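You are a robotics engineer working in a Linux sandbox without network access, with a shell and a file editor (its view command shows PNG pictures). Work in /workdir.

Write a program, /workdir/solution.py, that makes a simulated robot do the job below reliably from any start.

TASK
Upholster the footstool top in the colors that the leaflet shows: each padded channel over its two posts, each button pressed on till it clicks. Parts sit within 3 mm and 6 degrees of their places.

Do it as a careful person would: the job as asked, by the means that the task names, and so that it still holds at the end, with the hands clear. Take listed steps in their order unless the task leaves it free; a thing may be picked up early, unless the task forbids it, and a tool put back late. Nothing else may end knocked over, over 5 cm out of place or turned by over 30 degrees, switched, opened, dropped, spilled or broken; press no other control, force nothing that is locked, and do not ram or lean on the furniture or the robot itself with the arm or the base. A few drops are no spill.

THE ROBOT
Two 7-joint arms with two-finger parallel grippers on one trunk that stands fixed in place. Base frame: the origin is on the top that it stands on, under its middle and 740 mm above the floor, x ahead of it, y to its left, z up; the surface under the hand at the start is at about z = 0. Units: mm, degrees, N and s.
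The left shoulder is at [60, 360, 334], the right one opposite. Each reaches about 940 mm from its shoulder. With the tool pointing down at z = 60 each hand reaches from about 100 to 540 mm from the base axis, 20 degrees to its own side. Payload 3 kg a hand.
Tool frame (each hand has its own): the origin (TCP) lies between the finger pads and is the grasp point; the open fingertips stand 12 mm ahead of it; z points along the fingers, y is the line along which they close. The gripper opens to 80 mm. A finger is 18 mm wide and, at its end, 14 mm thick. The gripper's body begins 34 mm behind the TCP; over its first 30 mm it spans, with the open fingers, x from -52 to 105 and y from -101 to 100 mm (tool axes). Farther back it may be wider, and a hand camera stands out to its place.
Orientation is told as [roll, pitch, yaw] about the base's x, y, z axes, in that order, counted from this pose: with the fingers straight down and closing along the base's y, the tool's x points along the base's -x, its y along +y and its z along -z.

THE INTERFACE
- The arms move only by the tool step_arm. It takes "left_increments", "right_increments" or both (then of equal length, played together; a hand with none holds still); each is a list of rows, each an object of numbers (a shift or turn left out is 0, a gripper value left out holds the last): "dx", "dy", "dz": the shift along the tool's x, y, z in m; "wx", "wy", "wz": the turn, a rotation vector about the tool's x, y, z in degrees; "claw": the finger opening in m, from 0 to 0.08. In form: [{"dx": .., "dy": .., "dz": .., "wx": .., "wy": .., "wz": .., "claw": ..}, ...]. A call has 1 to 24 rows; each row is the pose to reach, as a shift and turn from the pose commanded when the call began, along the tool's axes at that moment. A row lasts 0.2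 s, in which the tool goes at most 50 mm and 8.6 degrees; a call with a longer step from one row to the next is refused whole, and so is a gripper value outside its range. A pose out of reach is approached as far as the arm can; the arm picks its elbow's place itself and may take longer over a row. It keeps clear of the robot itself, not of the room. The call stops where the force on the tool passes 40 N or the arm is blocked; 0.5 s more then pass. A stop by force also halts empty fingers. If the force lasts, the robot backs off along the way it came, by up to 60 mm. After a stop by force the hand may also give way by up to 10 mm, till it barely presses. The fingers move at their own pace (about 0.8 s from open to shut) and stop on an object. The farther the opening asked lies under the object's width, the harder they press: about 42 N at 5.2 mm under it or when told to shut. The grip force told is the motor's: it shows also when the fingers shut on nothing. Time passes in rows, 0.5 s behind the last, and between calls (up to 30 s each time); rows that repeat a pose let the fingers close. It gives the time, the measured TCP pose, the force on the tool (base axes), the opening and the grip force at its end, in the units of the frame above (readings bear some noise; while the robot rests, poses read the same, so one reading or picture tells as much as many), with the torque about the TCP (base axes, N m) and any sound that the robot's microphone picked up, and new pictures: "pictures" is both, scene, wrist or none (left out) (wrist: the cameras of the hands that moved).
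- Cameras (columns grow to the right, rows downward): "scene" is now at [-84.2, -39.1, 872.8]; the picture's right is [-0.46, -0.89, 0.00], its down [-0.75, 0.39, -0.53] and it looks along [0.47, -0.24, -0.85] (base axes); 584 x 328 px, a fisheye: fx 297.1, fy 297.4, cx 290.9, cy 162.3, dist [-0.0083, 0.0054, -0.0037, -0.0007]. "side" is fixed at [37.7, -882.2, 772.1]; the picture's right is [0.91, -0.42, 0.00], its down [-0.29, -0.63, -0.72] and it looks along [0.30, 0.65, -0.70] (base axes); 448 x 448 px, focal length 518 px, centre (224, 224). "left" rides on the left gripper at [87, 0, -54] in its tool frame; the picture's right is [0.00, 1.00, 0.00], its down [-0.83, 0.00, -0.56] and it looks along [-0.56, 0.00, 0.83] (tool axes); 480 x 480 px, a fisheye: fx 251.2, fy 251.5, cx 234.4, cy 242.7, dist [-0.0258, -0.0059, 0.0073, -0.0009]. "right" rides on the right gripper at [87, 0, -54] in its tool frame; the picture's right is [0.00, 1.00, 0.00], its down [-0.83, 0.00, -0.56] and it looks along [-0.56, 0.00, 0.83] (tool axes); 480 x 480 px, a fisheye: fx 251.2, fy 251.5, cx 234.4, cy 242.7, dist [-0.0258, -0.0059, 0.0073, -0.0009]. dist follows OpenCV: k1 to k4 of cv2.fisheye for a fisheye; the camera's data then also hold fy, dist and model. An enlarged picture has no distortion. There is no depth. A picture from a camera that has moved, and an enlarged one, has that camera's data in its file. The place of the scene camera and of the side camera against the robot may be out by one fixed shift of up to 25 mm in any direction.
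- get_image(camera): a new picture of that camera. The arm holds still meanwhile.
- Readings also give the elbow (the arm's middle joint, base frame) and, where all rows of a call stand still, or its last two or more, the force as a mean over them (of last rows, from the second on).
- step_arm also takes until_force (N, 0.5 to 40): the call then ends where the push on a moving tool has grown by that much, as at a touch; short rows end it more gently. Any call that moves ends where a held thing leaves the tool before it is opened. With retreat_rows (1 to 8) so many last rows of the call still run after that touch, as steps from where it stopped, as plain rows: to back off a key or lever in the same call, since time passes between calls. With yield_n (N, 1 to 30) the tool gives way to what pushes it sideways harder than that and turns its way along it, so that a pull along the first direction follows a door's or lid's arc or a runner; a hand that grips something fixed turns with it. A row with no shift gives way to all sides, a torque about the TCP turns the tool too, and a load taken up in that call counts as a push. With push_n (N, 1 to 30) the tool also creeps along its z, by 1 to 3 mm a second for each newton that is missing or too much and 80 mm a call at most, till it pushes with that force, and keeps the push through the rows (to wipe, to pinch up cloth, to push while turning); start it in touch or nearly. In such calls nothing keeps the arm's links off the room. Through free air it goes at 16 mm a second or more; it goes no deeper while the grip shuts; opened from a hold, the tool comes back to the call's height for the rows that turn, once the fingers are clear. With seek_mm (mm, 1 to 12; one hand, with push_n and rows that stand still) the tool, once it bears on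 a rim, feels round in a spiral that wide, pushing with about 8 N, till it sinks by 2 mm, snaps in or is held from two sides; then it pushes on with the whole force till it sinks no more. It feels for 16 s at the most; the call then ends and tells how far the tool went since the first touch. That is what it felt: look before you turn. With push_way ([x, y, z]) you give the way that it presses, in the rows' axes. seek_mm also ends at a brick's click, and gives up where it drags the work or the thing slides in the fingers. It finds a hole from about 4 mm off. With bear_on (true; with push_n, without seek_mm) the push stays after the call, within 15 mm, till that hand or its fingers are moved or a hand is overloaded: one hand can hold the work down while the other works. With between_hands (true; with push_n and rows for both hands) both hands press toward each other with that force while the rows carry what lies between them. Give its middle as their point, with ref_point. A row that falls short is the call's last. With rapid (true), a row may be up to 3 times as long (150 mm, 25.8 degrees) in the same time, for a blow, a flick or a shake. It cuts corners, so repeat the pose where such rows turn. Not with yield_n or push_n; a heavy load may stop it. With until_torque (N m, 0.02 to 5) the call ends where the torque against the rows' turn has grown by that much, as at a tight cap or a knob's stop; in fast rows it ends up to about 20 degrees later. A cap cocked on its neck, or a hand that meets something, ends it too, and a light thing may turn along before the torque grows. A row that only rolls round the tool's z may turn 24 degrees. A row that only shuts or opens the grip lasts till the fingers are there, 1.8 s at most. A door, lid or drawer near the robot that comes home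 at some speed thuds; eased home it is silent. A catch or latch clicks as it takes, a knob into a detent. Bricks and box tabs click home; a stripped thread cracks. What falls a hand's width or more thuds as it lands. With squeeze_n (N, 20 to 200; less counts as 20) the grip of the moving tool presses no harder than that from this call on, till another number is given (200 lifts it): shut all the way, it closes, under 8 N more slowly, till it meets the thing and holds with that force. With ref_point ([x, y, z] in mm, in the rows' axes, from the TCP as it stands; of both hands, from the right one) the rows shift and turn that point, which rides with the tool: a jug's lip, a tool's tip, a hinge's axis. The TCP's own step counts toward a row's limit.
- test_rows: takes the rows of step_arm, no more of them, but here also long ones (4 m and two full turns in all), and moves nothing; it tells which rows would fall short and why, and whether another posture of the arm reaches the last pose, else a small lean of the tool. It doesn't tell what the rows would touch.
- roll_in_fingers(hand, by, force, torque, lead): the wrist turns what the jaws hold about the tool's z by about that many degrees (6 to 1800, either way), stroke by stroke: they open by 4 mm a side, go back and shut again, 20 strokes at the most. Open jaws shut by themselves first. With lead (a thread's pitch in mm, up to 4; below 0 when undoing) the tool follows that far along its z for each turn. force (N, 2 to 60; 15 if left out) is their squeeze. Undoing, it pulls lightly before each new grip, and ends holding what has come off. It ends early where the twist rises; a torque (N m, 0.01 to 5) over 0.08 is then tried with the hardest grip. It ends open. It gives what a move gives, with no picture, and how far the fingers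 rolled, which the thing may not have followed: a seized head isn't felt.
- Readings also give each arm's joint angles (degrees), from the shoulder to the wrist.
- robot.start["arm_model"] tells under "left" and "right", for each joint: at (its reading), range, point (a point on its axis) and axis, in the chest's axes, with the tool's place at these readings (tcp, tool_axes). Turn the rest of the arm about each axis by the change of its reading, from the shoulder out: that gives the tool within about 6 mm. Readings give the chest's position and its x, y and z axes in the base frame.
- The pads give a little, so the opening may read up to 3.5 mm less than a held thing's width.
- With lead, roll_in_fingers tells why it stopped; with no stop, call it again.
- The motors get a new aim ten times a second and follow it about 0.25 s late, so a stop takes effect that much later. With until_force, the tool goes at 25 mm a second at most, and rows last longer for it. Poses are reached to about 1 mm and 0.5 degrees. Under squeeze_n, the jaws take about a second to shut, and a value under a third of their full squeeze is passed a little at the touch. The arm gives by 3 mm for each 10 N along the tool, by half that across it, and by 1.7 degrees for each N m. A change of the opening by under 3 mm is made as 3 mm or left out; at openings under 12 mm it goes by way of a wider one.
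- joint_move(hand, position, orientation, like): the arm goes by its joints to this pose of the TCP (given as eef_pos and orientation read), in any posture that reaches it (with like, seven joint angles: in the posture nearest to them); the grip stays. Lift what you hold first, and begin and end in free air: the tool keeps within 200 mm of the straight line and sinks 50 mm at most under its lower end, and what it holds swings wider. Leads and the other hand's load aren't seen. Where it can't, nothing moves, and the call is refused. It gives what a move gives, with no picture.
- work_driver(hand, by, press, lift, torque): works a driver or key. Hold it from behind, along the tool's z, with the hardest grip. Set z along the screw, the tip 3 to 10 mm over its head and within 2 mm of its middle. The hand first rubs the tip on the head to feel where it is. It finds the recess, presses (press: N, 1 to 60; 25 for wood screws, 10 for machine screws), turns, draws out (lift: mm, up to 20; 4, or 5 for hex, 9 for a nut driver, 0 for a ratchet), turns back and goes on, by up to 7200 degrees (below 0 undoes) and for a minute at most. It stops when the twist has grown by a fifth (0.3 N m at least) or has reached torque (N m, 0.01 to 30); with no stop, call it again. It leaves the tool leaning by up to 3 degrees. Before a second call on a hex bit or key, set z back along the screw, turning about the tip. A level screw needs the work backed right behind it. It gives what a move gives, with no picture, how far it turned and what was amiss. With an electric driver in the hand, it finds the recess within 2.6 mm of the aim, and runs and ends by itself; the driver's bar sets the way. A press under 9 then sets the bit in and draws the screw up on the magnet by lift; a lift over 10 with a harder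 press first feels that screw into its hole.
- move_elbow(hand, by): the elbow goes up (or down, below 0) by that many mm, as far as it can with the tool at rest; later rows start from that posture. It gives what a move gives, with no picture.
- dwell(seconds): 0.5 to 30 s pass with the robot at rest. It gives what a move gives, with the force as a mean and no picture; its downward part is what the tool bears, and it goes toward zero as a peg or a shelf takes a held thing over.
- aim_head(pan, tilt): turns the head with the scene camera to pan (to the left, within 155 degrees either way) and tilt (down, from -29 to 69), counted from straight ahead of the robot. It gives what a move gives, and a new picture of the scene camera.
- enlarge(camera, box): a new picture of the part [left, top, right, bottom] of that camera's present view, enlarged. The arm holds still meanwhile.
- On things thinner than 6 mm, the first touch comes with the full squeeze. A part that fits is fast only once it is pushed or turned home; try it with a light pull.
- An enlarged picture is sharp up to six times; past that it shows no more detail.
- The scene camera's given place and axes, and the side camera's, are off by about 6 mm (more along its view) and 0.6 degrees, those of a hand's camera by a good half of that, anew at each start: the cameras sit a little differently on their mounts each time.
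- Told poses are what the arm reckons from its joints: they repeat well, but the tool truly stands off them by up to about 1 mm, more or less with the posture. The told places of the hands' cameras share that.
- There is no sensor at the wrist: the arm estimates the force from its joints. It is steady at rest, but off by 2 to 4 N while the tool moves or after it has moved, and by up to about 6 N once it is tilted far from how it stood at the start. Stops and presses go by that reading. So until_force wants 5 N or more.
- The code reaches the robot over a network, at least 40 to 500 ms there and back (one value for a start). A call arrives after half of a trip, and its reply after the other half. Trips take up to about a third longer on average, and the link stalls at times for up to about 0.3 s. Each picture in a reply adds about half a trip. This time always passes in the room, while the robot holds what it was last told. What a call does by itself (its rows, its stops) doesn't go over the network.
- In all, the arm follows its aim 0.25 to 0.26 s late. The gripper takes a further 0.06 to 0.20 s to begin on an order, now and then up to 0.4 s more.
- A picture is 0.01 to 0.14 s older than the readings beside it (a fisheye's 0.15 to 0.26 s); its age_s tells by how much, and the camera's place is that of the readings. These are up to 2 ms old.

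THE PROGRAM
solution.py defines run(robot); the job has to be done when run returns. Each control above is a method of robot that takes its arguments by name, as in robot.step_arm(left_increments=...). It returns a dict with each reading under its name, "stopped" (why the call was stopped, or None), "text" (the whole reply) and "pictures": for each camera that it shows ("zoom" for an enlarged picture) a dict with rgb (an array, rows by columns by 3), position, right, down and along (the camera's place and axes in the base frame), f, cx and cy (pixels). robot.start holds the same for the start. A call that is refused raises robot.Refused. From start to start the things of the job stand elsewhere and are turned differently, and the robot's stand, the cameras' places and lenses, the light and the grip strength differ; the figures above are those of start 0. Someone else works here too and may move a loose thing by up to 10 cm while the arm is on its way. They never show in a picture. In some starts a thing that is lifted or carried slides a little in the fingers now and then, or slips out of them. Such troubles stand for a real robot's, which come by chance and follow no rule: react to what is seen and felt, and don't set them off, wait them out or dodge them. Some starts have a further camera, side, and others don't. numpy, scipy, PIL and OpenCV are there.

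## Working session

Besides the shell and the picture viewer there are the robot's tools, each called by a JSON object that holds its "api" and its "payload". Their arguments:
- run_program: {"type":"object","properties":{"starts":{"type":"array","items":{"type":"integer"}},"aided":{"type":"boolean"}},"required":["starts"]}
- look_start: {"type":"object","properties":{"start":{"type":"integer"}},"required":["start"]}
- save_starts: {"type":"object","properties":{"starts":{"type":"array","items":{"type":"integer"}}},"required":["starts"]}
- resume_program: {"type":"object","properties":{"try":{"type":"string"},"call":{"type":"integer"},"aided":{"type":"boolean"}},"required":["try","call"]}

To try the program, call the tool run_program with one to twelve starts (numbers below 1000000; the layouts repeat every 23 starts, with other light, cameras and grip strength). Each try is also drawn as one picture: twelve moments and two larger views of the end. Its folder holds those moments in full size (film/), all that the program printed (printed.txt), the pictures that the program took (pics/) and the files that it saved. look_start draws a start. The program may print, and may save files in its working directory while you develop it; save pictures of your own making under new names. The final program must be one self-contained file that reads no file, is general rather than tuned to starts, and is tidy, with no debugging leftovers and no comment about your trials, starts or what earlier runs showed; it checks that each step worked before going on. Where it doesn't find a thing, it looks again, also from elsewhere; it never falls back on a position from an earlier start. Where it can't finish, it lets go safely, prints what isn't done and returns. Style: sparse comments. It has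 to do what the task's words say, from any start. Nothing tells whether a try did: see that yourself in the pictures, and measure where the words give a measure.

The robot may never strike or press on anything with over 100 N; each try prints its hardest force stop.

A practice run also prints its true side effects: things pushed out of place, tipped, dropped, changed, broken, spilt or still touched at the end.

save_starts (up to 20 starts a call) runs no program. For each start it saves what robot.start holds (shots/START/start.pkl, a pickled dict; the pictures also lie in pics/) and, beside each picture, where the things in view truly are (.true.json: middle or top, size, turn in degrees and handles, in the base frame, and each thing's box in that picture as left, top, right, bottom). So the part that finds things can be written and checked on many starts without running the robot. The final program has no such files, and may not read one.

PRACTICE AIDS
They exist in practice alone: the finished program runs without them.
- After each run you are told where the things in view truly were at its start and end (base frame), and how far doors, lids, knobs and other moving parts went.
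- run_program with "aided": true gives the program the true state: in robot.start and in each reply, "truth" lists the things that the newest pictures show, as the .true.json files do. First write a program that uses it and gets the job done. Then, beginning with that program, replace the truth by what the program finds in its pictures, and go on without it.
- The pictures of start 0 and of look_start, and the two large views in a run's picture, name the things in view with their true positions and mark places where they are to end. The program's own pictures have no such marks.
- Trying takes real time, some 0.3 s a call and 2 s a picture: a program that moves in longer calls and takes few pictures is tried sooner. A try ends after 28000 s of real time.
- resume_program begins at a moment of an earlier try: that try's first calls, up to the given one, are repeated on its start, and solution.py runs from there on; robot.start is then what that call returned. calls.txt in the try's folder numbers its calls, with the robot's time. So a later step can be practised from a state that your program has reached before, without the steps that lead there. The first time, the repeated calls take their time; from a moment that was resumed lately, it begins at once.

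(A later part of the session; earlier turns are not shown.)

```bash
cd /workdir; mkdir -p v; python3 - <<'E'
import pickle, json, numpy as np, cv2
for g in range(4):
    ims=[]
    for i in range(g*6,g*6+6):
        s=pickle.load(open(f'shots/{i}/start.pkl','rb'))
        im=s['pictures']['scene']['rgb'][:,:,::-1].copy()
        im=cv2.resize(im,(876,492),interpolation=cv2.INTER_CUBIC)
        cv2.putText(im,str(i),(10,30),0,1,(0,0,255),2)
        ims.append(im)
    cv2.imwrite(f'v/scene{g}.png',np.vstack([np.hstack(ims[k:k+2]) for k in (0,2,4)]))
for i in range(32):
    s=pickle.load(open(f'shots/{i}/start.pkl','rb'))
    th={}
    for c in s['pictures']:
        for t in json.load(open(f'shots/{i}/pics/000_{c}.true.json'))['things']:
            th[(t['name'],tuple(t['centre']))]=t
    print('---',i,list(s['pictures']),s['left_eef_pos'],s['right_eef_pos'],s['left_orientation'],s['right_orientation'],s['head pan, tilt'],s['chest position'], s['pictures']['scene']['position'], s['pictures']['scene']['rgb'].shape,s['pictures']['left']['f'])
    for n in sorted(set(k[0] for k in th)):
        L=[t for k,t in th.items() if k[0]==n]
        print('  ',n,len(L),L[0]['size'],[ (*map(int,t['centre'][:2]),int(t['yaw'])) if 'button' not in n else tuple(map(int,t['centre'][:2])) for t in L], set(t['centre'][2] for t in L))
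E
```

```text
--- 0 ['scene', 'right', 'left', 'side'] [579.7, -95.2, 274.2] [389.3, -501.5, 327.9] [0.0, 0.0, 0.1] [0.0, 0.0, 0.0] [-27.3, 58.0] [0.2, -0.1, 334.0] [-84.2 -39.1 872.8] (328, 584, 3) 251.2
   covered button 8 [26.0, 26.0, 14.0] [(243, 172), (132, 184), (206, -8), (419, -12), (287, -575), (169, -335), (474, -587), (460, -437)] {7.0}
   footstool board 1 [257.0, 201.0, 50.0] [(299, -185, -2)] {25.0}
   leaflet 1 [420.0, 193.0, 265.0] [(562, -173, -89)] {133.0}
   padded channel 4 [54.0, 170.0, 32.0] [(296, 76, -79), (556, 184, -60), (316, -472, -108), (335, -364, -87)] {16.0}
   wiring chart 1 [420.0, 183.0, 390.0] [(811, -150, 90)] {195.0}
--- 1 ['scene', 'right', 'left', 'side'] [623.5, -69.7, 265.8] [385.7, -544.3, 296.4] [0.1, 0.1, 0.0] [0.0, 0.0, 0.0] [3.6, 68.8] [-0.0, -0.0, 334.0] [-93.    4.2 858.5] (328, 584, 3) 251.2
   covered button 8 [26.0, 26.0, 14.0] [(295, 179), (234, 258), (357, 293), (472, 302), (408, -512), (470, -427), (213, -524), (113, -157)] {7.0}
   footstool board 1 [257.0, 201.0, 50.0] [(333, -103, -16)] {25.0}
   leaflet 1 [420.0, 193.0, 265.0] [(609, -164, -93)] {133.0}
   padded channel 4 [54.0, 170.0, 32.0] [(315, 86, -87), (484, 180, 78), (302, -375, 87), (368, -282, -88)] {16.0}
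   wiring chart 1 [420.0, 183.0, 390.0] [(861, -100, 90)] {195.0}
--- 2 ['scene', 'right', 'left', 'side'] [555.7, 66.8, 340.2] [529.6, -424.1, 336.7] [0.0, 0.0, 0.0] [0.0, 0.0, 0.0] [26.5, 62.2] [0.0, -0.1, 334.0] [-89.7  35.  866.8] (328, 584, 3) 251.2
   covered button 8 [26.0, 26.0, 14.0] [(273, -193), (237, 275), (266, 334), (50, 208), (202, -229), (449, -426), (532, -163), (679, -76)] {7.0}
   footstool board 1 [257.0, 201.0, 50.0] [(351, -77, -43)] {25.0}
   leaflet 1 [420.0, 193.0, 265.0] [(498, 100, -44)] {133.0}
   padded channel 4 [54.0, 170.0, 32.0] [(213, 54, -40), (121, 132, -72), (574, -283, 152), (725, -368, 118)] {16.0}
   wiring chart 1 [420.0, 183.0, 390.0] [(680, 256, 135)] {195.0}
--- 3 ['scene', 'right', 'left', 'side'] [515.1, 30.6, 263.3] [479.1, -453.9, 273.5] [0.0, 0.0, 0.0] [0.0, 0.0, 0.0] [23.8, 68.8] [-0.0, 0.0, 334.0] [-98.7  27.1 858.4] (328, 584, 3) 251.2
   covered button 8 [26.0, 26.0, 14.0] [(0, 213), (264, 315), (166, 227), (94, -50), (538, -421), (340, -339), (757, -287), (666, -329)] {7.0}
   footstool board 1 [257.0, 201.0, 50.0] [(295, -179, 49)] {25.0}
   leaflet 1 [420.0, 193.0, 265.0] [(499, 58, -47)] {133.0}
   padded channel 4 [54.0, 170.0, 32.0] [(118, -124, 129), (217, 160, -50), (543, -286, -34), (464, -234, -40)] {16.0}
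   wiring chart 1 [420.0, 183.0, 390.0] [(680, 256, 135)] {195.0}
--- 4 ['scene', 'right', 'left', 'side'] [553.8, -82.3, 313.8] [390.1, -493.2, 272.7] [0.0, 0.0, 0.0] [0.0, 0.0, 0.0] [-14.0, 68.8] [-0.1, 0.0, 334.0] [-94.9 -16.2 858.4] (328, 584, 3) 251.2
   covered button 8 [26.0, 26.0, 14.0] [(192, 309), (75, 147), (98, -113), (68, 72), (601, -444), (501, -187), (309, -334), (397, -252)] {7.0}
   footstool board 1 [257.0, 201.0, 50.0] [(344, -81, -45)] {25.0}
   leaflet 1 [420.0, 193.0, 265.0] [(532, 77, -44)] {133.0}
   padded channel 4 [54.0, 170.0, 32.0] [(234, 75, -53), (257, 257, -51), (442, -526, 144), (168, -243, 20)] {16.0}
   wiring chart 1 [420.0, 183.0, 390.0] [(680, 256, 135)] {195.0}
--- 5 ['scene', 'right', 'left', 'side'] [476.2, -93.8, 245.8] [379.4, -537.8, 344.4] [0.0, 0.0, 0.0] [0.0, 0.0, 0.0] [-8.7, 61.2] [-0.1, -0.1, 334.0] [-80.8 -12.2 868.2] (328, 584, 3) 251.2
   covered button 8 [26.0, 26.0, 14.0] [(357, 186), (416, 268), (135, 263), (181, -163), (567, -474), (478, -437), (275, -416), (44, -239)] {7.0}
   footstool board 1 [257.0, 201.0, 50.0] [(336, -151, -90)] {25.0}
   leaflet 1 [420.0, 193.0, 265.0] [(576, -136, -90)] {133.0}
   padded channel 4 [54.0, 170.0, 32.0] [(520, 241, 153), (265, 66, -117), (281, -551, -117), (358, -338, -83)] {16.0}
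   wiring chart 1 [420.0, 183.0, 390.0] [(811, -150, 90)] {195.0}
--- 6 ['scene', 'right', 'left', 'side'] [565.4, -14.2, 254.9] [414.6, -430.1, 318.6] [0.0, 0.0, 0.0] [0.0, -0.1, 0.0] [-27.2, 68.8] [-0.1, -0.1, 334.1] [-100.3  -30.7  858.5] (328, 584, 3) 251.2
   covered button 8 [26.0, 26.0, 14.0] [(4, 84), (106, -128), (-53, 226), (226, 340), (562, -361), (640, -14), (415, -315), (607, -108)] {7.0}
   footstool board 1 [257.0, 201.0, 50.0] [(290, -4, -44)] {25.0}
   leaflet 1 [420.0, 193.0, 265.0] [(440, 155, -44)] {133.0}
   padded channel 4 [54.0, 170.0, 32.0] [(164, 126, -43), (82, 195, -56), (486, -202, -24), (404, -143, -45)] {16.0}
   wiring chart 1 [420.0, 183.0, 390.0] [(609, 326, 135)] {195.0}
--- 7 ['scene', 'right', 'left', 'side'] [554.2, -2.5, 275.7] [431.2, -445.8, 247.5] [0.0, 0.0, -0.1] [0.0, 0.0, 0.0] [22.9, 62.2] [-0.1, 0.0, 334.0] [-87.8  30.6 866.7] (328, 584, 3) 251.2
   covered button 8 [26.0, 26.0, 14.0] [(110, -53), (110, -172), (208, 247), (-59, 54), (254, -271), (334, -261), (580, -221), (612, -403)] {7.0}
   footstool board 1 [257.0, 201.0, 50.0] [(361, -72, -45)] {25.0}
   leaflet 1 [420.0, 193.0, 265.0] [(484, 128, -46)] {133.0}
   padded channel 4 [54.0, 170.0, 32.0] [(214, 53, -37), (106, 107, -50), (496, -339, -30), (500, -193, -42)] {16.0}
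   wiring chart 1 [420.0, 183.0, 390.0] [(680, 256, 135)] {195.0}
--- 8 ['scene', 'right', 'left', 'side'] [555.9, -66.7, 293.3] [402.8, -435.4, 275.2] [0.0, 0.0, 0.0] [0.0, 0.0, 0.0] [5.5, 50.1] [0.3, 0.0, 334.0] [-63.7   9.3 885.4] (328, 584, 3) 251.2
   covered button 8 [26.0, 26.0, 14.0] [(260, 307), (23, 183), (96, 179), (373, -67), (561, -283), (642, -222), (656, -412), (678, -350)] {7.0}
   footstool board 1 [257.0, 201.0, 50.0] [(254, -208, -130)] {25.0}
   leaflet 1 [420.0, 193.0, 265.0] [(490, 33, -42)] {133.0}
   padded channel 4 [54.0, 170.0, 32.0] [(99, -74, 128), (147, 135, -46), (462, -420, -119), (440, -249, -45)] {16.0}
   wiring chart 1 [420.0, 183.0, 390.0] [(644, 220, 135)] {195.0}
--- 9 ['scene', 'right', 'left', 'side'] [605.6, -38.6, 290.8] [484.4, -504.7, 282.5] [0.1, 0.0, 0.0] [-0.1, -0.1, 0.0] [-38.0, 51.8] [0.1, -0.2, 334.0] [-85.7 -58.2 882.4] (328, 584, 3) 251.2
   covered button 8 [26.0, 26.0, 14.0] [(185, 187), (392, 147), (402, 243), (120, -113), (606, -433), (366, -601), (389, -458), (542, -499)] {7.0}
   footstool board 1 [257.0, 201.0, 50.0] [(345, -153, -94)] {25.0}
   leaflet 1 [420.0, 193.0, 265.0] [(571, -164, -90)] {133.0}
   padded channel 4 [54.0, 170.0, 32.0] [(306, 61, -81), (530, 156, -85), (258, -454, -110), (339, -344, -95)] {16.0}
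   wiring chart 1 [420.0, 183.0, 390.0] [(811, -150, 90)] {195.0}
--- 10 ['scene', 'right', 'left', 'side'] [538.0, -96.7, 300.1] [434.8, -511.1, 330.8] [0.0, -0.1, 0.0] [0.0, 0.0, 0.0] [-18.0, 68.8] [0.2, -0.1, 334.1] [-96.2 -20.7 858.4] (328, 584, 3) 251.2
   covered button 8 [26.0, 26.0, 14.0] [(187, 316), (49, 203), (290, 253), (320, 21), (436, -86), (675, -206), (746, -274), (390, -487)] {7.0}
   footstool board 1 [257.0, 201.0, 50.0] [(221, -160, -133)] {25.0}
   leaflet 1 [420.0, 193.0, 265.0] [(510, 86, -45)] {133.0}
   padded channel 4 [54.0, 170.0, 32.0] [(207, 52, -48), (133, 136, -41), (577, -349, 51), (383, -223, -46)] {16.0}
   wiring chart 1 [420.0, 183.0, 390.0] [(680, 256, 135)] {195.0}
--- 11 ['scene', 'right', 'left', 'side'] [595.3, -25.1, 283.9] [441.2, -497.5, 348.9] [0.0, 0.0, 0.0] [0.0, 0.0, 0.0] [-18.8, 52.9] [0.2, -0.1, 334.0] [-72.  -30.  880.8] (328, 584, 3) 251.2
   covered button 8 [26.0, 26.0, 14.0] [(10, 203), (76, -83), (370, 261), (102, 179), (526, -352), (596, -282), (651, -309), (601, -393)] {7.0}
   footstool board 1 [257.0, 201.0, 50.0] [(236, -164, 46)] {25.0}
   leaflet 1 [420.0, 193.0, 265.0] [(535, 63, -46)] {133.0}
   padded channel 4 [54.0, 170.0, 32.0] [(234, 55, -49), (168, 102, -44), (530, -243, -53), (393, -218, -42)] {16.0}
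   wiring chart 1 [420.0, 183.0, 390.0] [(680, 256, 135)] {195.0}
--- 12 ['scene', 'right', 'left', 'side'] [608.9, -30.7, 327.6] [416.3, -469.7, 348.0] [0.0, 0.0, 0.0] [0.0, 0.0, 0.0] [7.7, 54.7] [0.1, -0.0, 333.9] [-70.6  12.2 877.8] (328, 584, 3) 251.2
   covered button 8 [26.0, 26.0, 14.0] [(311, 243), (185, -186), (21, 163), (90, 211), (321, -288), (698, -266), (625, -291), (653, -218)] {7.0}
   footstool board 1 [257.0, 201.0, 50.0] [(325, -81, -45)] {25.0}
   leaflet 1 [420.0, 193.0, 265.0] [(518, 41, -43)] {133.0}
   padded channel 4 [54.0, 170.0, 32.0] [(195, 58, -45), (95, 114, -43), (480, -457, 129), (485, -270, -64)] {16.0}
   wiring chart 1 [420.0, 183.0, 390.0] [(680, 256, 135)] {195.0}
--- 13 ['scene', 'right', 'left', 'side'] [609.4, -89.1, 296.1] [438.9, -531.1, 347.9] [0.0, 0.0, 0.0] [0.0, 0.0, 0.0] [6.5, 68.1] [-0.1, 0.2, 334.0] [-92.2   7.7 859.1] (328, 584, 3) 251.2
   covered button 8 [26.0, 26.0, 14.0] [(314, 336), (39, 133), (62, 202), (134, -211), (600, -372), (621, -76), (585, -193), (235, -248)] {7.0}
   footstool board 1 [257.0, 201.0, 50.0] [(325, -80, -47)] {25.0}
   leaflet 1 [420.0, 193.0, 265.0] [(458, 119, -50)] {133.0}
   padded channel 4 [54.0, 170.0, 32.0] [(198, 47, -46), (151, 111, -43), (481, -359, -33), (455, -219, -49)] {16.0}
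   wiring chart 1 [420.0, 183.0, 390.0] [(680, 256, 135)] {195.0}
--- 14 ['scene', 'right', 'left', 'side'] [529.3, -64.4, 334.0] [499.9, -477.0, 293.8] [0.0, 0.0, 0.0] [0.0, 0.0, 0.0] [5.7, 68.8] [-0.1, 0.0, 334.0] [-93.3   6.7 858.4] (328, 584, 3) 251.2
   covered button 8 [26.0, 26.0, 14.0] [(54, 144), (334, 277), (203, 187), (6, 213), (557, -353), (419, -425), (445, -355), (589, -443)] {7.0}
   footstool board 1 [257.0, 201.0, 50.0] [(309, -102, -42)] {25.0}
   leaflet 1 [420.0, 193.0, 265.0] [(475, 51, -45)] {133.0}
   padded channel 4 [54.0, 170.0, 32.0] [(175, 16, -45), (135, 81, -44), (274, -383, -91), (650, -239, -132)] {16.0}
   wiring chart 1 [420.0, 183.0, 390.0] [(644, 220, 135)] {195.0}
--- 15 ['scene', 'right', 'left', 'side'] [529.3, -14.6, 251.5] [410.1, -448.3, 264.7] [0.0, 0.0, 0.0] [0.1, 0.0, -0.1] [-2.3, 57.2] [-0.1, -0.0, 333.9] [-73.5  -3.5 873.9] (328, 584, 3) 251.2
   covered button 8 [26.0, 26.0, 14.0] [(64, 196), (65, -99), (125, 267), (217, 192), (643, -440), (514, -389), (324, -340), (424, -374)] {7.0}
   footstool board 1 [257.0, 201.0, 50.0] [(277, -136, 49)] {25.0}
   leaflet 1 [420.0, 193.0, 265.0] [(486, 87, -41)] {133.0}
   padded channel 4 [54.0, 170.0, 32.0] [(196, 30, -55), (116, 116, -60), (665, -179, 150), (460, -201, -46)] {16.0}
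   wiring chart 1 [420.0, 183.0, 390.0] [(680, 256, 135)] {195.0}
--- 16 ['scene', 'right', 'left', 'side'] [519.1, -91.3, 348.3] [340.6, -421.4, 334.4] [0.0, 0.0, 0.0] [0.0, 0.0, 0.0] [-5.4, 68.8] [-0.1, -0.1, 334.0] [-93.2  -6.3 858.4] (328, 584, 3) 251.2
   covered button 8 [26.0, 26.0, 14.0] [(97, -28), (266, 208), (223, 247), (215, -217), (264, -414), (611, -375), (584, -432), (431, -497)] {7.0}
   footstool board 1 [257.0, 201.0, 50.0] [(323, -116, -45)] {25.0}
   leaflet 1 [420.0, 193.0, 265.0] [(584, 12, -42)] {133.0}
   padded channel 4 [54.0, 170.0, 32.0] [(215, 50, -52), (116, 132, -59), (570, -275, -54), (445, -278, -48)] {16.0}
   wiring chart 1 [420.0, 183.0, 390.0] [(680, 256, 135)] {195.0}
--- 17 ['scene', 'right', 'left', 'side'] [524.0, -12.3, 342.7] [383.4, -346.4, 240.3] [0.0, 0.0, 0.0] [0.0, 0.0, 0.0] [-3.7, 68.8] [-0.0, 0.1, 333.8] [-93.1  -4.4 858.4] (328, 584, 3) 251.2
   covered button 8 [26.0, 26.0, 14.0] [(-8, 81), (205, 225), (97, 200), (222, 337), (297, -407), (625, -414), (441, -352), (656, -154)] {7.0}
   footstool board 1 [257.0, 201.0, 50.0] [(325, -100, -132)] {25.0}
   leaflet 1 [420.0, 193.0, 265.0] [(504, 93, -43)] {133.0}
   padded channel 4 [54.0, 170.0, 32.0] [(166, 7, 124), (124, 111, -45), (559, -280, -52), (470, -176, -40)] {16.0}
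   wiring chart 1 [420.0, 183.0, 390.0] [(680, 256, 135)] {195.0}
--- 18 ['scene', 'right', 'left', 'side'] [608.5, -107.5, 284.8] [694.2, -359.3, 240.7] [0.0, -0.1, 0.1] [0.0, -0.1, -0.2] [-4.5, 65.5] [0.0, -0.2, 334.1] [-87.4  -5.8 862.4] (328, 584, 3) 251.2
   covered button 8 [26.0, 26.0, 14.0] [(225, 235), (170, -189), (125, 108), (313, 227), (700, -174), (562, -269), (633, -311), (441, -362)] {7.0}
   footstool board 1 [257.0, 201.0, 50.0] [(344, -81, -45)] {25.0}
   leaflet 1 [420.0, 193.0, 265.0] [(514, 66, -43)] {133.0}
   padded channel 4 [54.0, 170.0, 32.0] [(210, 51, -39), (-40, 151, 108), (226, -335, 82), (450, -225, -43)] {16.0}
   wiring chart 1 [420.0, 183.0, 390.0] [(680, 256, 135)] {195.0}
--- 19 ['scene', 'right', 'left', 'side'] [558.6, -44.4, 335.7] [426.2, -504.4, 321.7] [0.0, 0.0, 0.2] [0.1, 0.2, 0.5] [1.6, 62.7] [-0.0, -0.0, 333.9] [-82.4   2.1 866. ] (328, 584, 3) 251.2
   covered button 8 [26.0, 26.0, 14.0] [(325, 62), (210, 296), (212, 202), (132, 167), (453, -488), (756, -236), (574, -250), (645, -380)] {7.0}
   footstool board 1 [257.0, 201.0, 50.0] [(267, -93, 140)] {25.0}
   leaflet 1 [420.0, 193.0, 265.0] [(492, 93, -44)] {133.0}
   padded channel 4 [54.0, 170.0, 32.0] [(-76, 145, -63), (131, 79, -47), (496, -350, -51), (478, -212, 136)] {16.0}
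   wiring chart 1 [420.0, 183.0, 390.0] [(680, 256, 135)] {195.0}
--- 20 ['scene', 'right', 'left', 'side'] [570.2, -4.0, 281.6] [490.8, -459.0, 264.2] [0.0, 0.0, -0.1] [0.0, 0.0, 0.0] [-6.3, 60.6] [0.1, 0.3, 334.0] [-79.4  -9.  868.9] (328, 584, 3) 251.2
   covered button 8 [26.0, 26.0, 14.0] [(542, 261), (361, 123), (342, 446), (341, 239), (433, -246), (446, -98), (438, -348), (286, -169)] {7.0}
   footstool board 1 [257.0, 201.0, 50.0] [(274, -26, -2)] {25.0}
   leaflet 1 [420.0, 193.0, 265.0] [(616, -2, -89)] {133.0}
   padded channel 4 [54.0, 170.0, 32.0] [(481, 404, -118), (423, 202, -177), (527, -407, 6), (289, -340, 21)] {16.0}
   wiring chart 1 [420.0, 183.0, 390.0] [(861, 0, 90)] {195.0}
--- 21 ['scene', 'right', 'left', 'side'] [593.2, 53.4, 284.0] [408.2, -340.2, 315.7] [0.0, -0.1, 0.1] [-0.1, 0.0, 0.1] [-12.3, 63.1] [0.2, 0.2, 334.0] [-84.8 -16.4 865.5] (328, 584, 3) 251.2
   covered button 8 [26.0, 26.0, 14.0] [(215, 214), (36, 133), (236, 332), (325, 291), (255, -204), (763, -235), (713, -162), (687, -356)] {7.0}
   footstool board 1 [257.0, 201.0, 50.0] [(357, -96, -46)] {25.0}
   leaflet 1 [420.0, 193.0, 265.0] [(503, 86, -45)] {133.0}
   padded channel 4 [54.0, 170.0, 32.0] [(226, 38, -40), (130, 93, -67), (545, -243, -71), (281, -393, 105)] {16.0}
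   wiring chart 1 [420.0, 183.0, 390.0] [(680, 256, 135)] {195.0}
--- 22 ['scene', 'right', 'left', 'side'] [515.1, -77.3, 282.4] [359.9, -386.5, 348.3] [0.0, 0.0, 0.0] [0.0, 0.0, 0.0] [-9.4, 46.0] [0.0, 0.1, 334.1] [-59.5 -16.7 892.4] (328, 584, 3) 251.2
   covered button 8 [26.0, 26.0, 14.0] [(108, 218), (74, 171), (68, 52), (353, -29), (468, -376), (569, -220), (689, -231), (529, -284)] {7.0}
   footstool board 1 [257.0, 201.0, 50.0] [(250, -183, -40)] {25.0}
   leaflet 1 [420.0, 193.0, 265.0] [(507, 66, -46)] {133.0}
   padded channel 4 [54.0, 170.0, 32.0] [(196, 40, -49), (170, 162, -48), (653, -384, -87), (481, -211, -46)] {16.0}
   wiring chart 1 [420.0, 183.0, 390.0] [(680, 256, 135)] {195.0}
--- 23 ['scene', 'right', 'left', 'side'] [557.9, -45.7, 309.5] [459.7, -490.0, 317.0] [0.0, 0.0, 0.1] [0.0, 0.0, 0.0] [0.3, 54.6] [0.1, -0.2, 333.8] [-6.95e+01  5.00e-01  8.78e+02] (328, 584, 3) 251.2
   covered button 8 [26.0, 26.0, 14.0] [(243, 172), (132, 184), (206, -8), (419, -12), (287, -575), (169, -335), (474, -587), (460, -437)] {7.0}
   footstool board 1 [257.0, 201.0, 50.0] [(299, -185, -2)] {25.0}
   leaflet 1 [420.0, 193.0, 265.0] [(562, -173, -89)] {133.0}
   padded channel 4 [54.0, 170.0, 32.0] [(296, 76, -79), (556, 184, -60), (316, -472, -108), (335, -364, -87)] {16.0}
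   wiring chart 1 [420.0, 183.0, 390.0] [(811, -150, 90)] {195.0}
--- 24 ['scene', 'right', 'left', 'side'] [557.3, -38.5, 339.1] [376.1, -556.6, 243.8] [0.0, 0.0, 0.0] [0.0, 0.0, 0.1] [-9.5, 68.8] [0.0, 0.1, 334.0] [-93.8 -11.1 858.4] (328, 584, 3) 251.2
   covered button 8 [26.0, 26.0, 14.0] [(295, 179), (234, 258), (357, 293), (472, 302), (408, -512), (470, -427), (213, -524), (113, -157)] {7.0}
   footstool board 1 [257.0, 201.0, 50.0] [(333, -103, -16)] {25.0}
   leaflet 1 [420.0, 193.0, 265.0] [(609, -164, -93)] {133.0}
   padded channel 4 [54.0, 170.0, 32.0] [(315, 86, -87), (484, 180, 78), (302, -375, 87), (368, -282, -88)] {16.0}
   wiring chart 1 [420.0, 183.0, 390.0] [(861, -100, 90)] {195.0}
--- 25 ['scene', 'right', 'left', 'side'] [479.5, 71.9, 240.4] [474.8, -261.0, 339.1] [0.0, 0.0, -0.1] [0.0, 0.0, -0.1] [-28.4, 51.5] [-0.1, -0.1, 334.0] [-76.7 -45.1 882.9] (328, 584, 3) 251.2
   covered button 8 [26.0, 26.0, 14.0] [(273, -193), (237, 275), (266, 334), (50, 208), (202, -229), (449, -426), (532, -163), (679, -76)] {7.0}
   footstool board 1 [257.0, 201.0, 50.0] [(351, -77, -43)] {25.0}
   leaflet 1 [420.0, 193.0, 265.0] [(498, 100, -44)] {133.0}
   padded channel 4 [54.0, 170.0, 32.0] [(213, 54, -40), (121, 132, -72), (574, -283, 152), (725, -368, 118)] {16.0}
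   wiring chart 1 [420.0, 183.0, 390.0] [(680, 256, 135)] {195.0}
--- 26 ['scene', 'right', 'left', 'side'] [557.9, -49.2, 317.5] [456.3, -421.0, 331.1] [0.0, 0.0, 0.0] [0.0, 0.0, 0.0] [-29.9, 68.8] [0.0, 0.1, 333.8] [-101.8  -33.4  858.4] (328, 584, 3) 251.2
   covered button 8 [26.0, 26.0, 14.0] [(0, 213), (264, 315), (166, 227), (94, -50), (538, -421), (340, -339), (757, -287), (666, -329)] {7.0}
   footstool board 1 [257.0, 201.0, 50.0] [(295, -179, 49)] {25.0}
   leaflet 1 [420.0, 193.0, 265.0] [(499, 58, -47)] {133.0}
   padded channel 4 [54.0, 170.0, 32.0] [(118, -124, 129), (217, 160, -50), (543, -286, -34), (464, -234, -40)] {16.0}
   wiring chart 1 [420.0, 183.0, 390.0] [(680, 256, 135)] {195.0}
--- 27 ['scene', 'right', 'left', 'side'] [544.6, -36.2, 286.6] [355.8, -492.1, 242.2] [0.0, 0.0, 0.0] [0.0, 0.0, 0.0] [-31.6, 68.8] [0.0, 0.0, 334.1] [-102.9  -35.2  858.4] (328, 584, 3) 251.2
   covered button 8 [26.0, 26.0, 14.0] [(192, 309), (75, 147), (98, -113), (68, 72), (601, -444), (501, -187), (309, -334), (397, -252)] {7.0}
   footstool board 1 [257.0, 201.0, 50.0] [(344, -81, -45)] {25.0}
   leaflet 1 [420.0, 193.0, 265.0] [(532, 77, -44)] {133.0}
   padded channel 4 [54.0, 170.0, 32.0] [(234, 75, -53), (257, 257, -51), (442, -526, 144), (168, -243, 20)] {16.0}
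   wiring chart 1 [420.0, 183.0, 390.0] [(680, 256, 135)] {195.0}
--- 28 ['scene', 'right', 'left', 'side'] [602.7, -43.1, 266.1] [396.1, -480.6, 314.8] [0.1, 0.0, 0.0] [0.0, 0.0, 0.0] [6.7, 68.8] [0.1, -0.1, 334.1] [-93.4   7.8 858.4] (328, 584, 3) 251.2
   covered button 8 [26.0, 26.0, 14.0] [(357, 186), (416, 268), (135, 263), (181, -163), (567, -474), (478, -437), (275, -416), (44, -239)] {7.0}
   footstool board 1 [257.0, 201.0, 50.0] [(336, -151, -90)] {25.0}
   leaflet 1 [420.0, 193.0, 265.0] [(576, -136, -90)] {133.0}
   padded channel 4 [54.0, 170.0, 32.0] [(520, 241, 153), (265, 66, -117), (281, -551, -117), (358, -338, -83)] {16.0}
   wiring chart 1 [420.0, 183.0, 390.0] [(811, -150, 90)] {195.0}
--- 29 ['scene', 'right', 'left', 'side'] [572.9, 13.4, 275.3] [487.7, -404.2, 268.5] [0.0, 0.0, 0.0] [0.0, 0.0, 0.0] [11.7, 68.8] [-0.1, 0.0, 334.0] [-94.3  13.6 858.4] (328, 584, 3) 251.2
   covered button 8 [26.0, 26.0, 14.0] [(4, 84), (106, -128), (-53, 226), (226, 340), (562, -361), (640, -14), (415, -315), (607, -108)] {7.0}
   footstool board 1 [257.0, 201.0, 50.0] [(290, -4, -44)] {25.0}
   leaflet 1 [420.0, 193.0, 265.0] [(440, 155, -44)] {133.0}
   padded channel 4 [54.0, 170.0, 32.0] [(164, 126, -43), (82, 195, -56), (486, -202, -24), (404, -143, -45)] {16.0}
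   wiring chart 1 [420.0, 183.0, 390.0] [(609, 326, 135)] {195.0}
--- 30 ['scene', 'right', 'left', 'side'] [557.7, -51.7, 305.3] [391.7, -424.1, 331.0] [0.0, 0.0, 0.0] [0.0, 0.1, 0.1] [-24.6, 68.8] [0.1, 0.1, 334.1] [-99.  -27.9 858.4] (328, 584, 3) 251.2
   covered button 8 [26.0, 26.0, 14.0] [(110, -53), (110, -172), (208, 247), (-59, 54), (254, -271), (334, -261), (580, -221), (612, -403)] {7.0}
   footstool board 1 [257.0, 201.0, 50.0] [(361, -72, -45)] {25.0}
   leaflet 1 [420.0, 193.0, 265.0] [(484, 128, -46)] {133.0}
   padded channel 4 [54.0, 170.0, 32.0] [(214, 53, -37), (106, 107, -50), (496, -339, -30), (500, -193, -42)] {16.0}
   wiring chart 1 [420.0, 183.0, 390.0] [(680, 256, 135)] {195.0}
--- 31 ['scene', 'right', 'left', 'side'] [485.3, -2.4, 300.4] [357.5, -510.3, 266.7] [0.0, -0.1, 0.0] [0.0, 0.0, 0.1] [8.8, 57.5] [0.2, 0.2, 334.0] [-75.   13.1 873.5] (328, 584, 3) 251.2
   covered button 8 [26.0, 26.0, 14.0] [(260, 307), (23, 183), (96, 179), (373, -67), (561, -283), (642, -222), (656, -412), (678, -350)] {7.0}
   footstool board 1 [257.0, 201.0, 50.0] [(254, -208, -130)] {25.0}
   leaflet 1 [420.0, 193.0, 265.0] [(490, 33, -42)] {133.0}
   padded channel 4 [54.0, 170.0, 32.0] [(99, -74, 128), (147, 135, -46), (462, -420, -119), (440, -249, -45)] {16.0}
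   wiring chart 1 [420.0, 183.0, 390.0] [(644, 220, 135)] {195.0}
```

View /workdir/v/scene0.png

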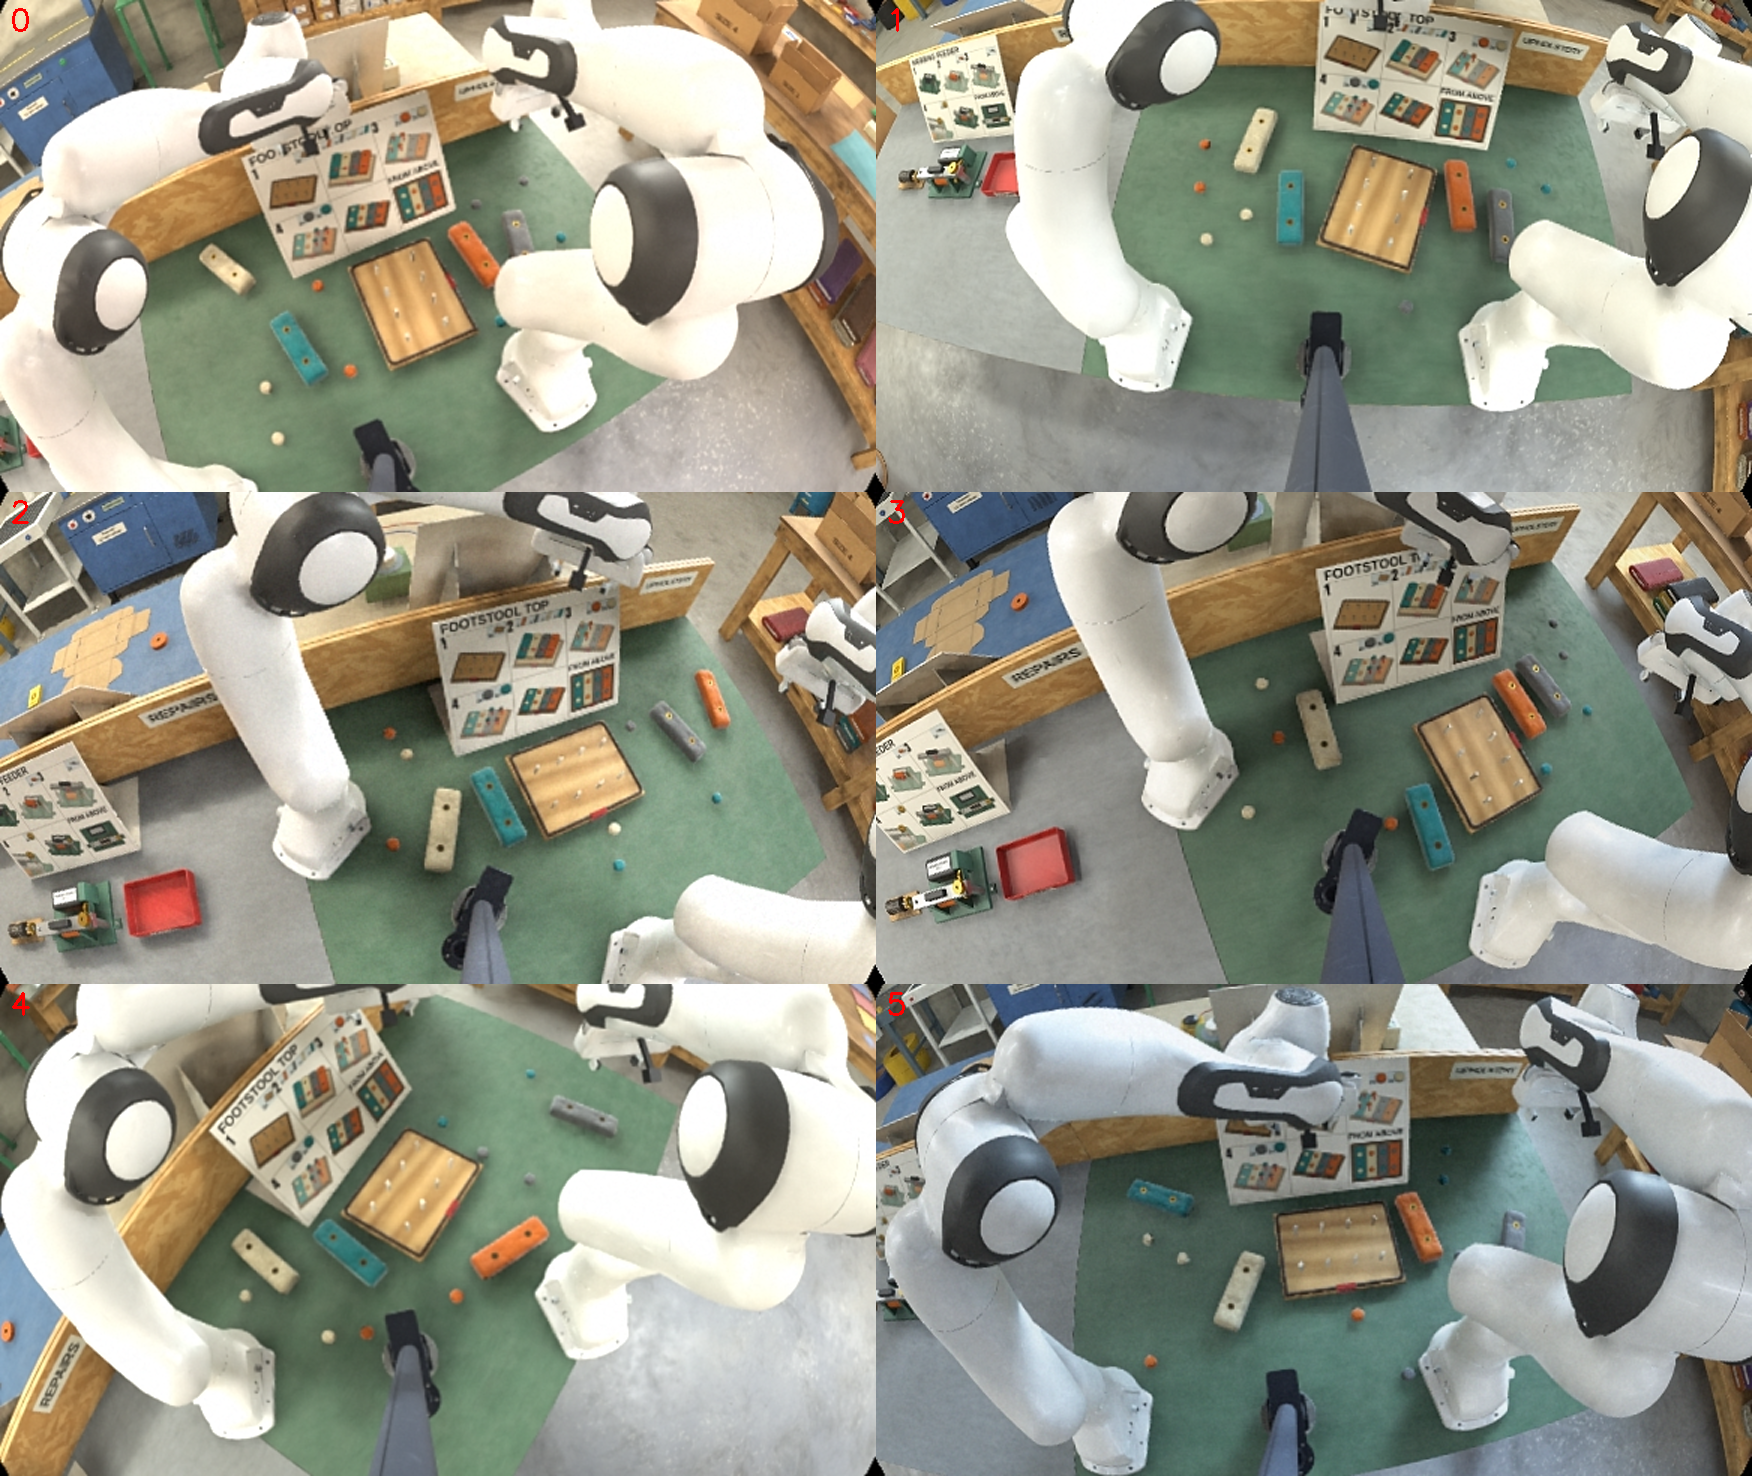

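View /workdir/v/scene1.png

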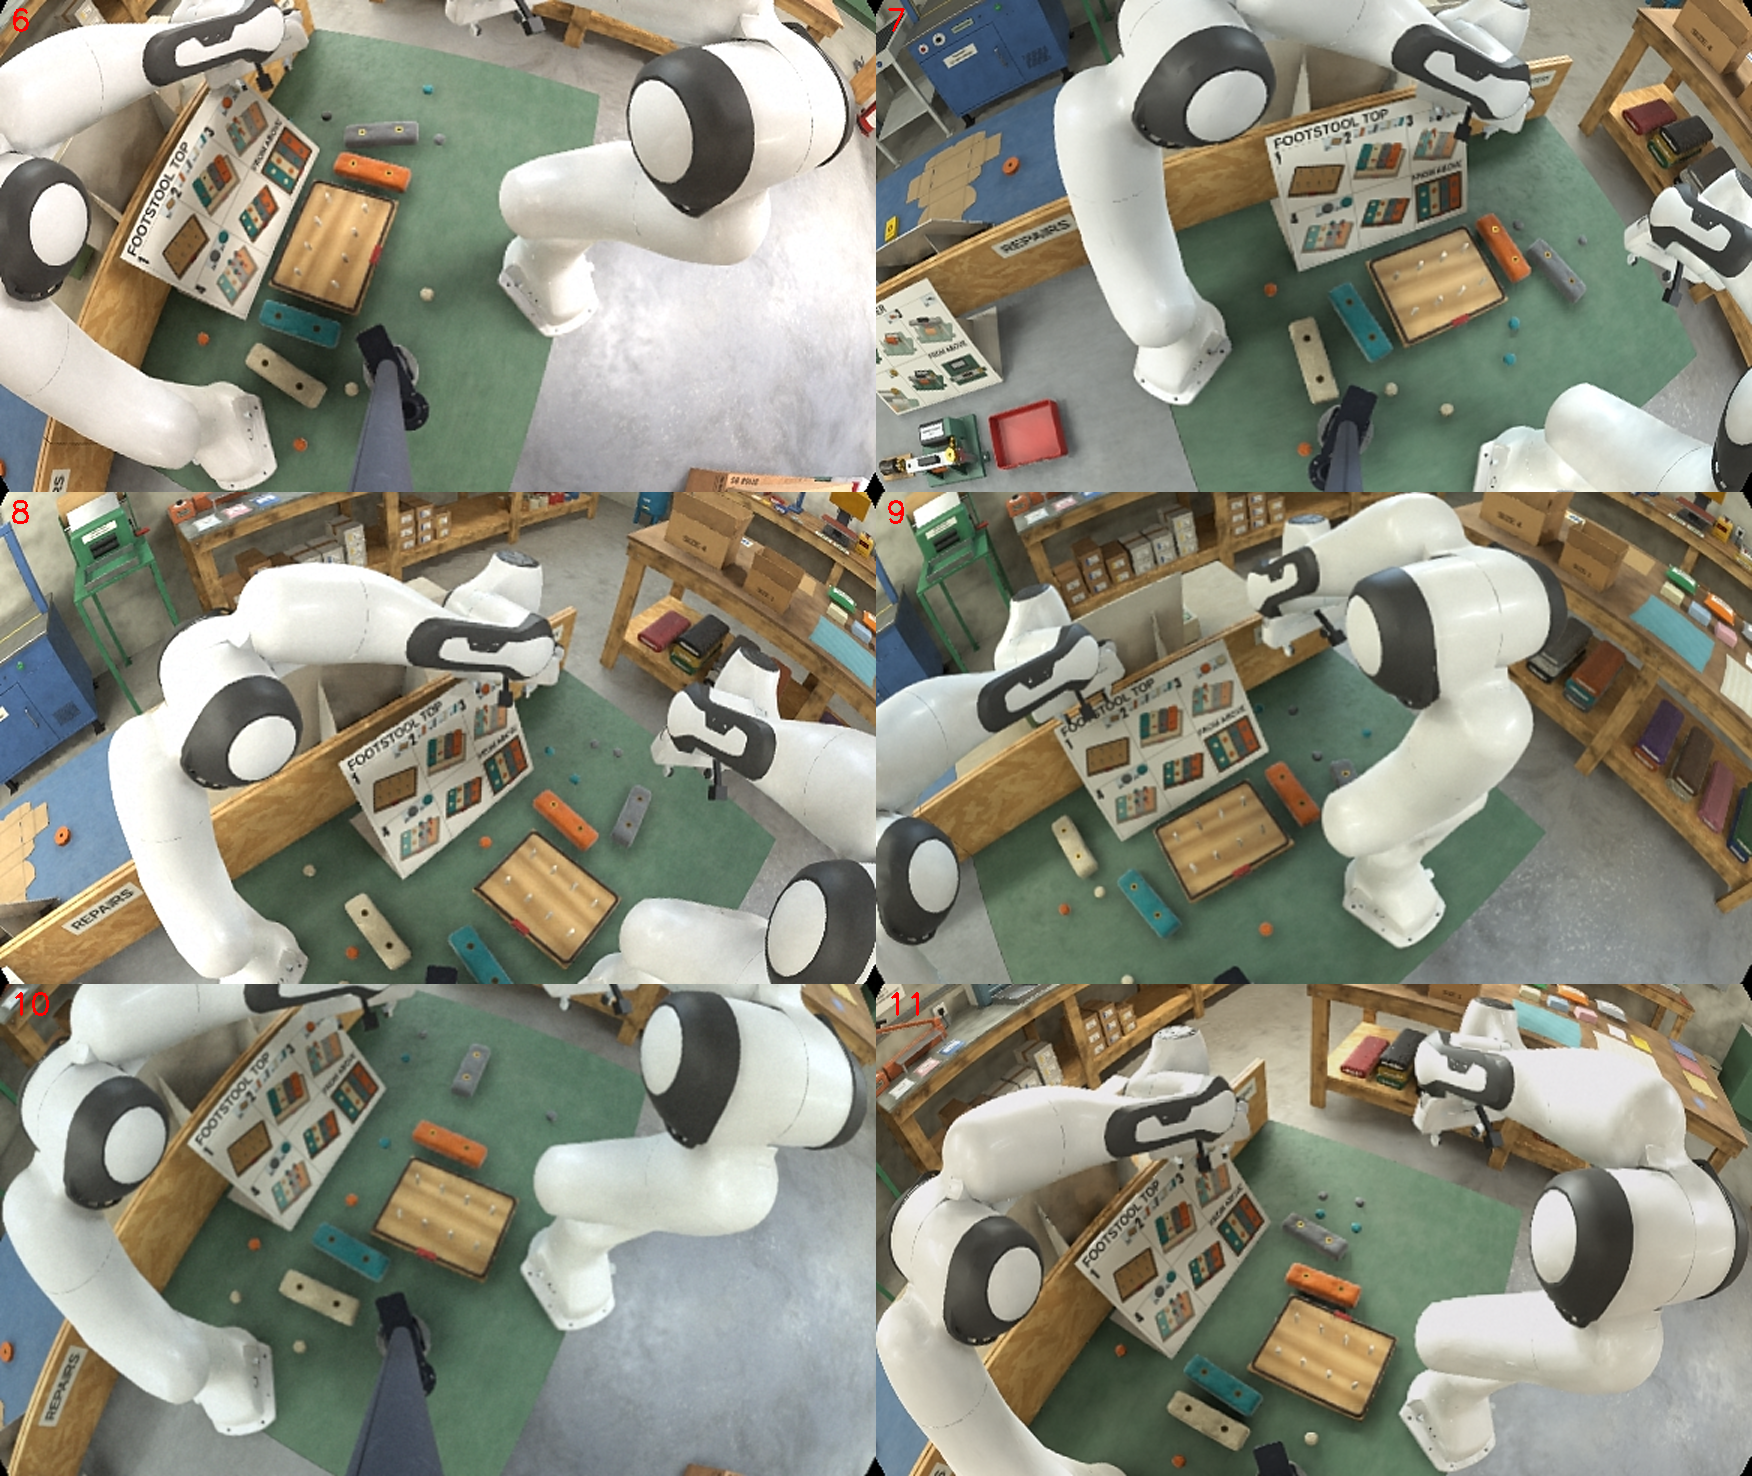

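View /workdir/v/scene3.png

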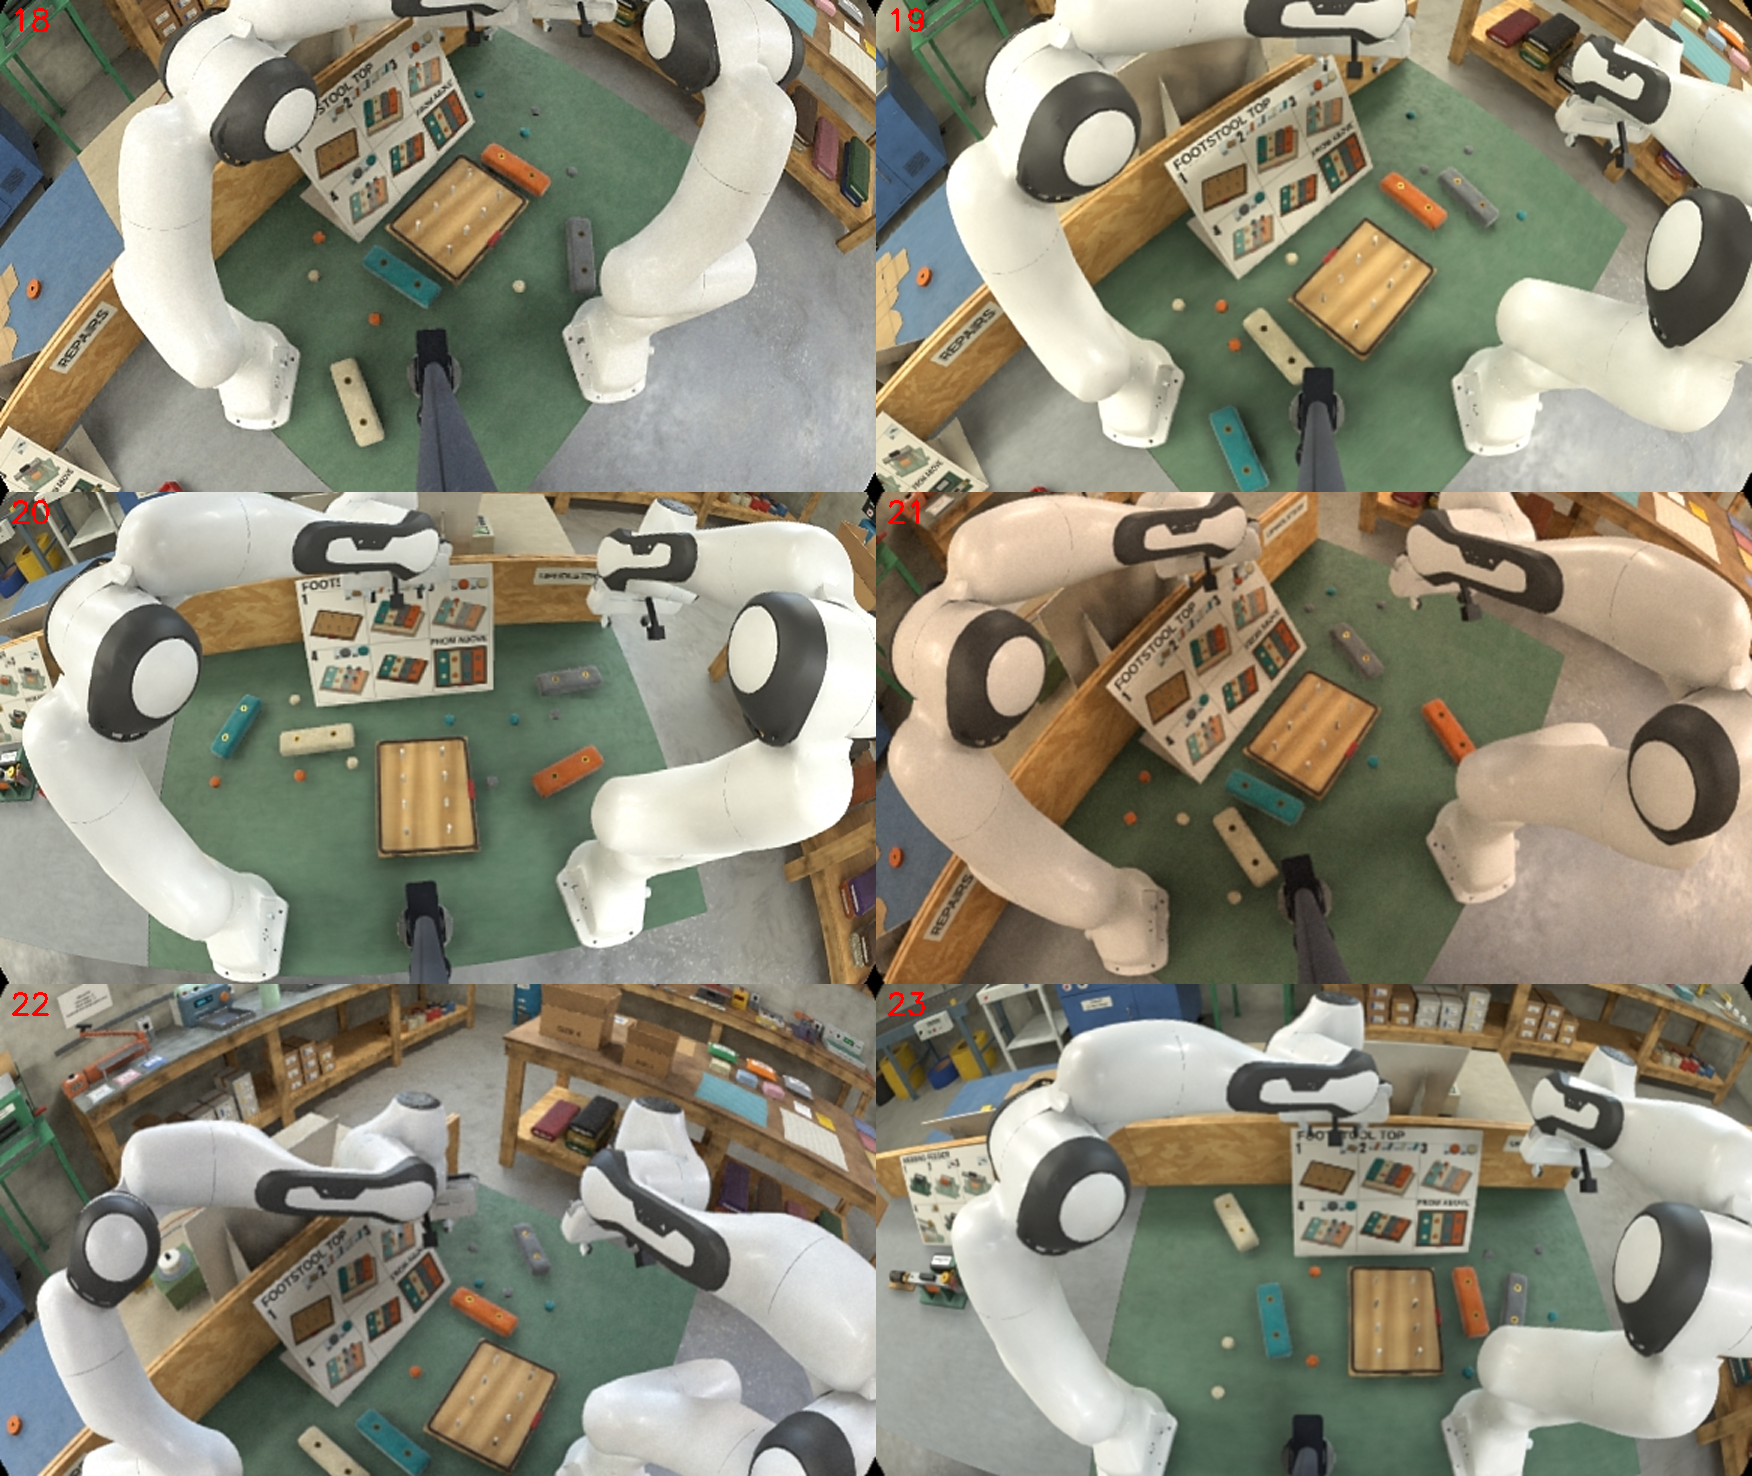

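```bash
cd /workdir; cat > solution.py <<'E'
import numpy as np
def run(robot):
    r=robot.enlarge(camera='scene', box=[290,150,420,255])
    print(r['text']); print({k:v for k,v in r['pictures']['zoom'].items() if k!='rgb'}, r['pictures']['zoom']['rgb'].shape)
    r=robot.enlarge(camera='scene', box=[220,100,365,250])
    r=robot.aim_head(pan=0,tilt=50)
    print(r['text'])
    r=robot.enlarge(camera='scene', box=[200,40,380,200])
E
```

```text
(no output)
```

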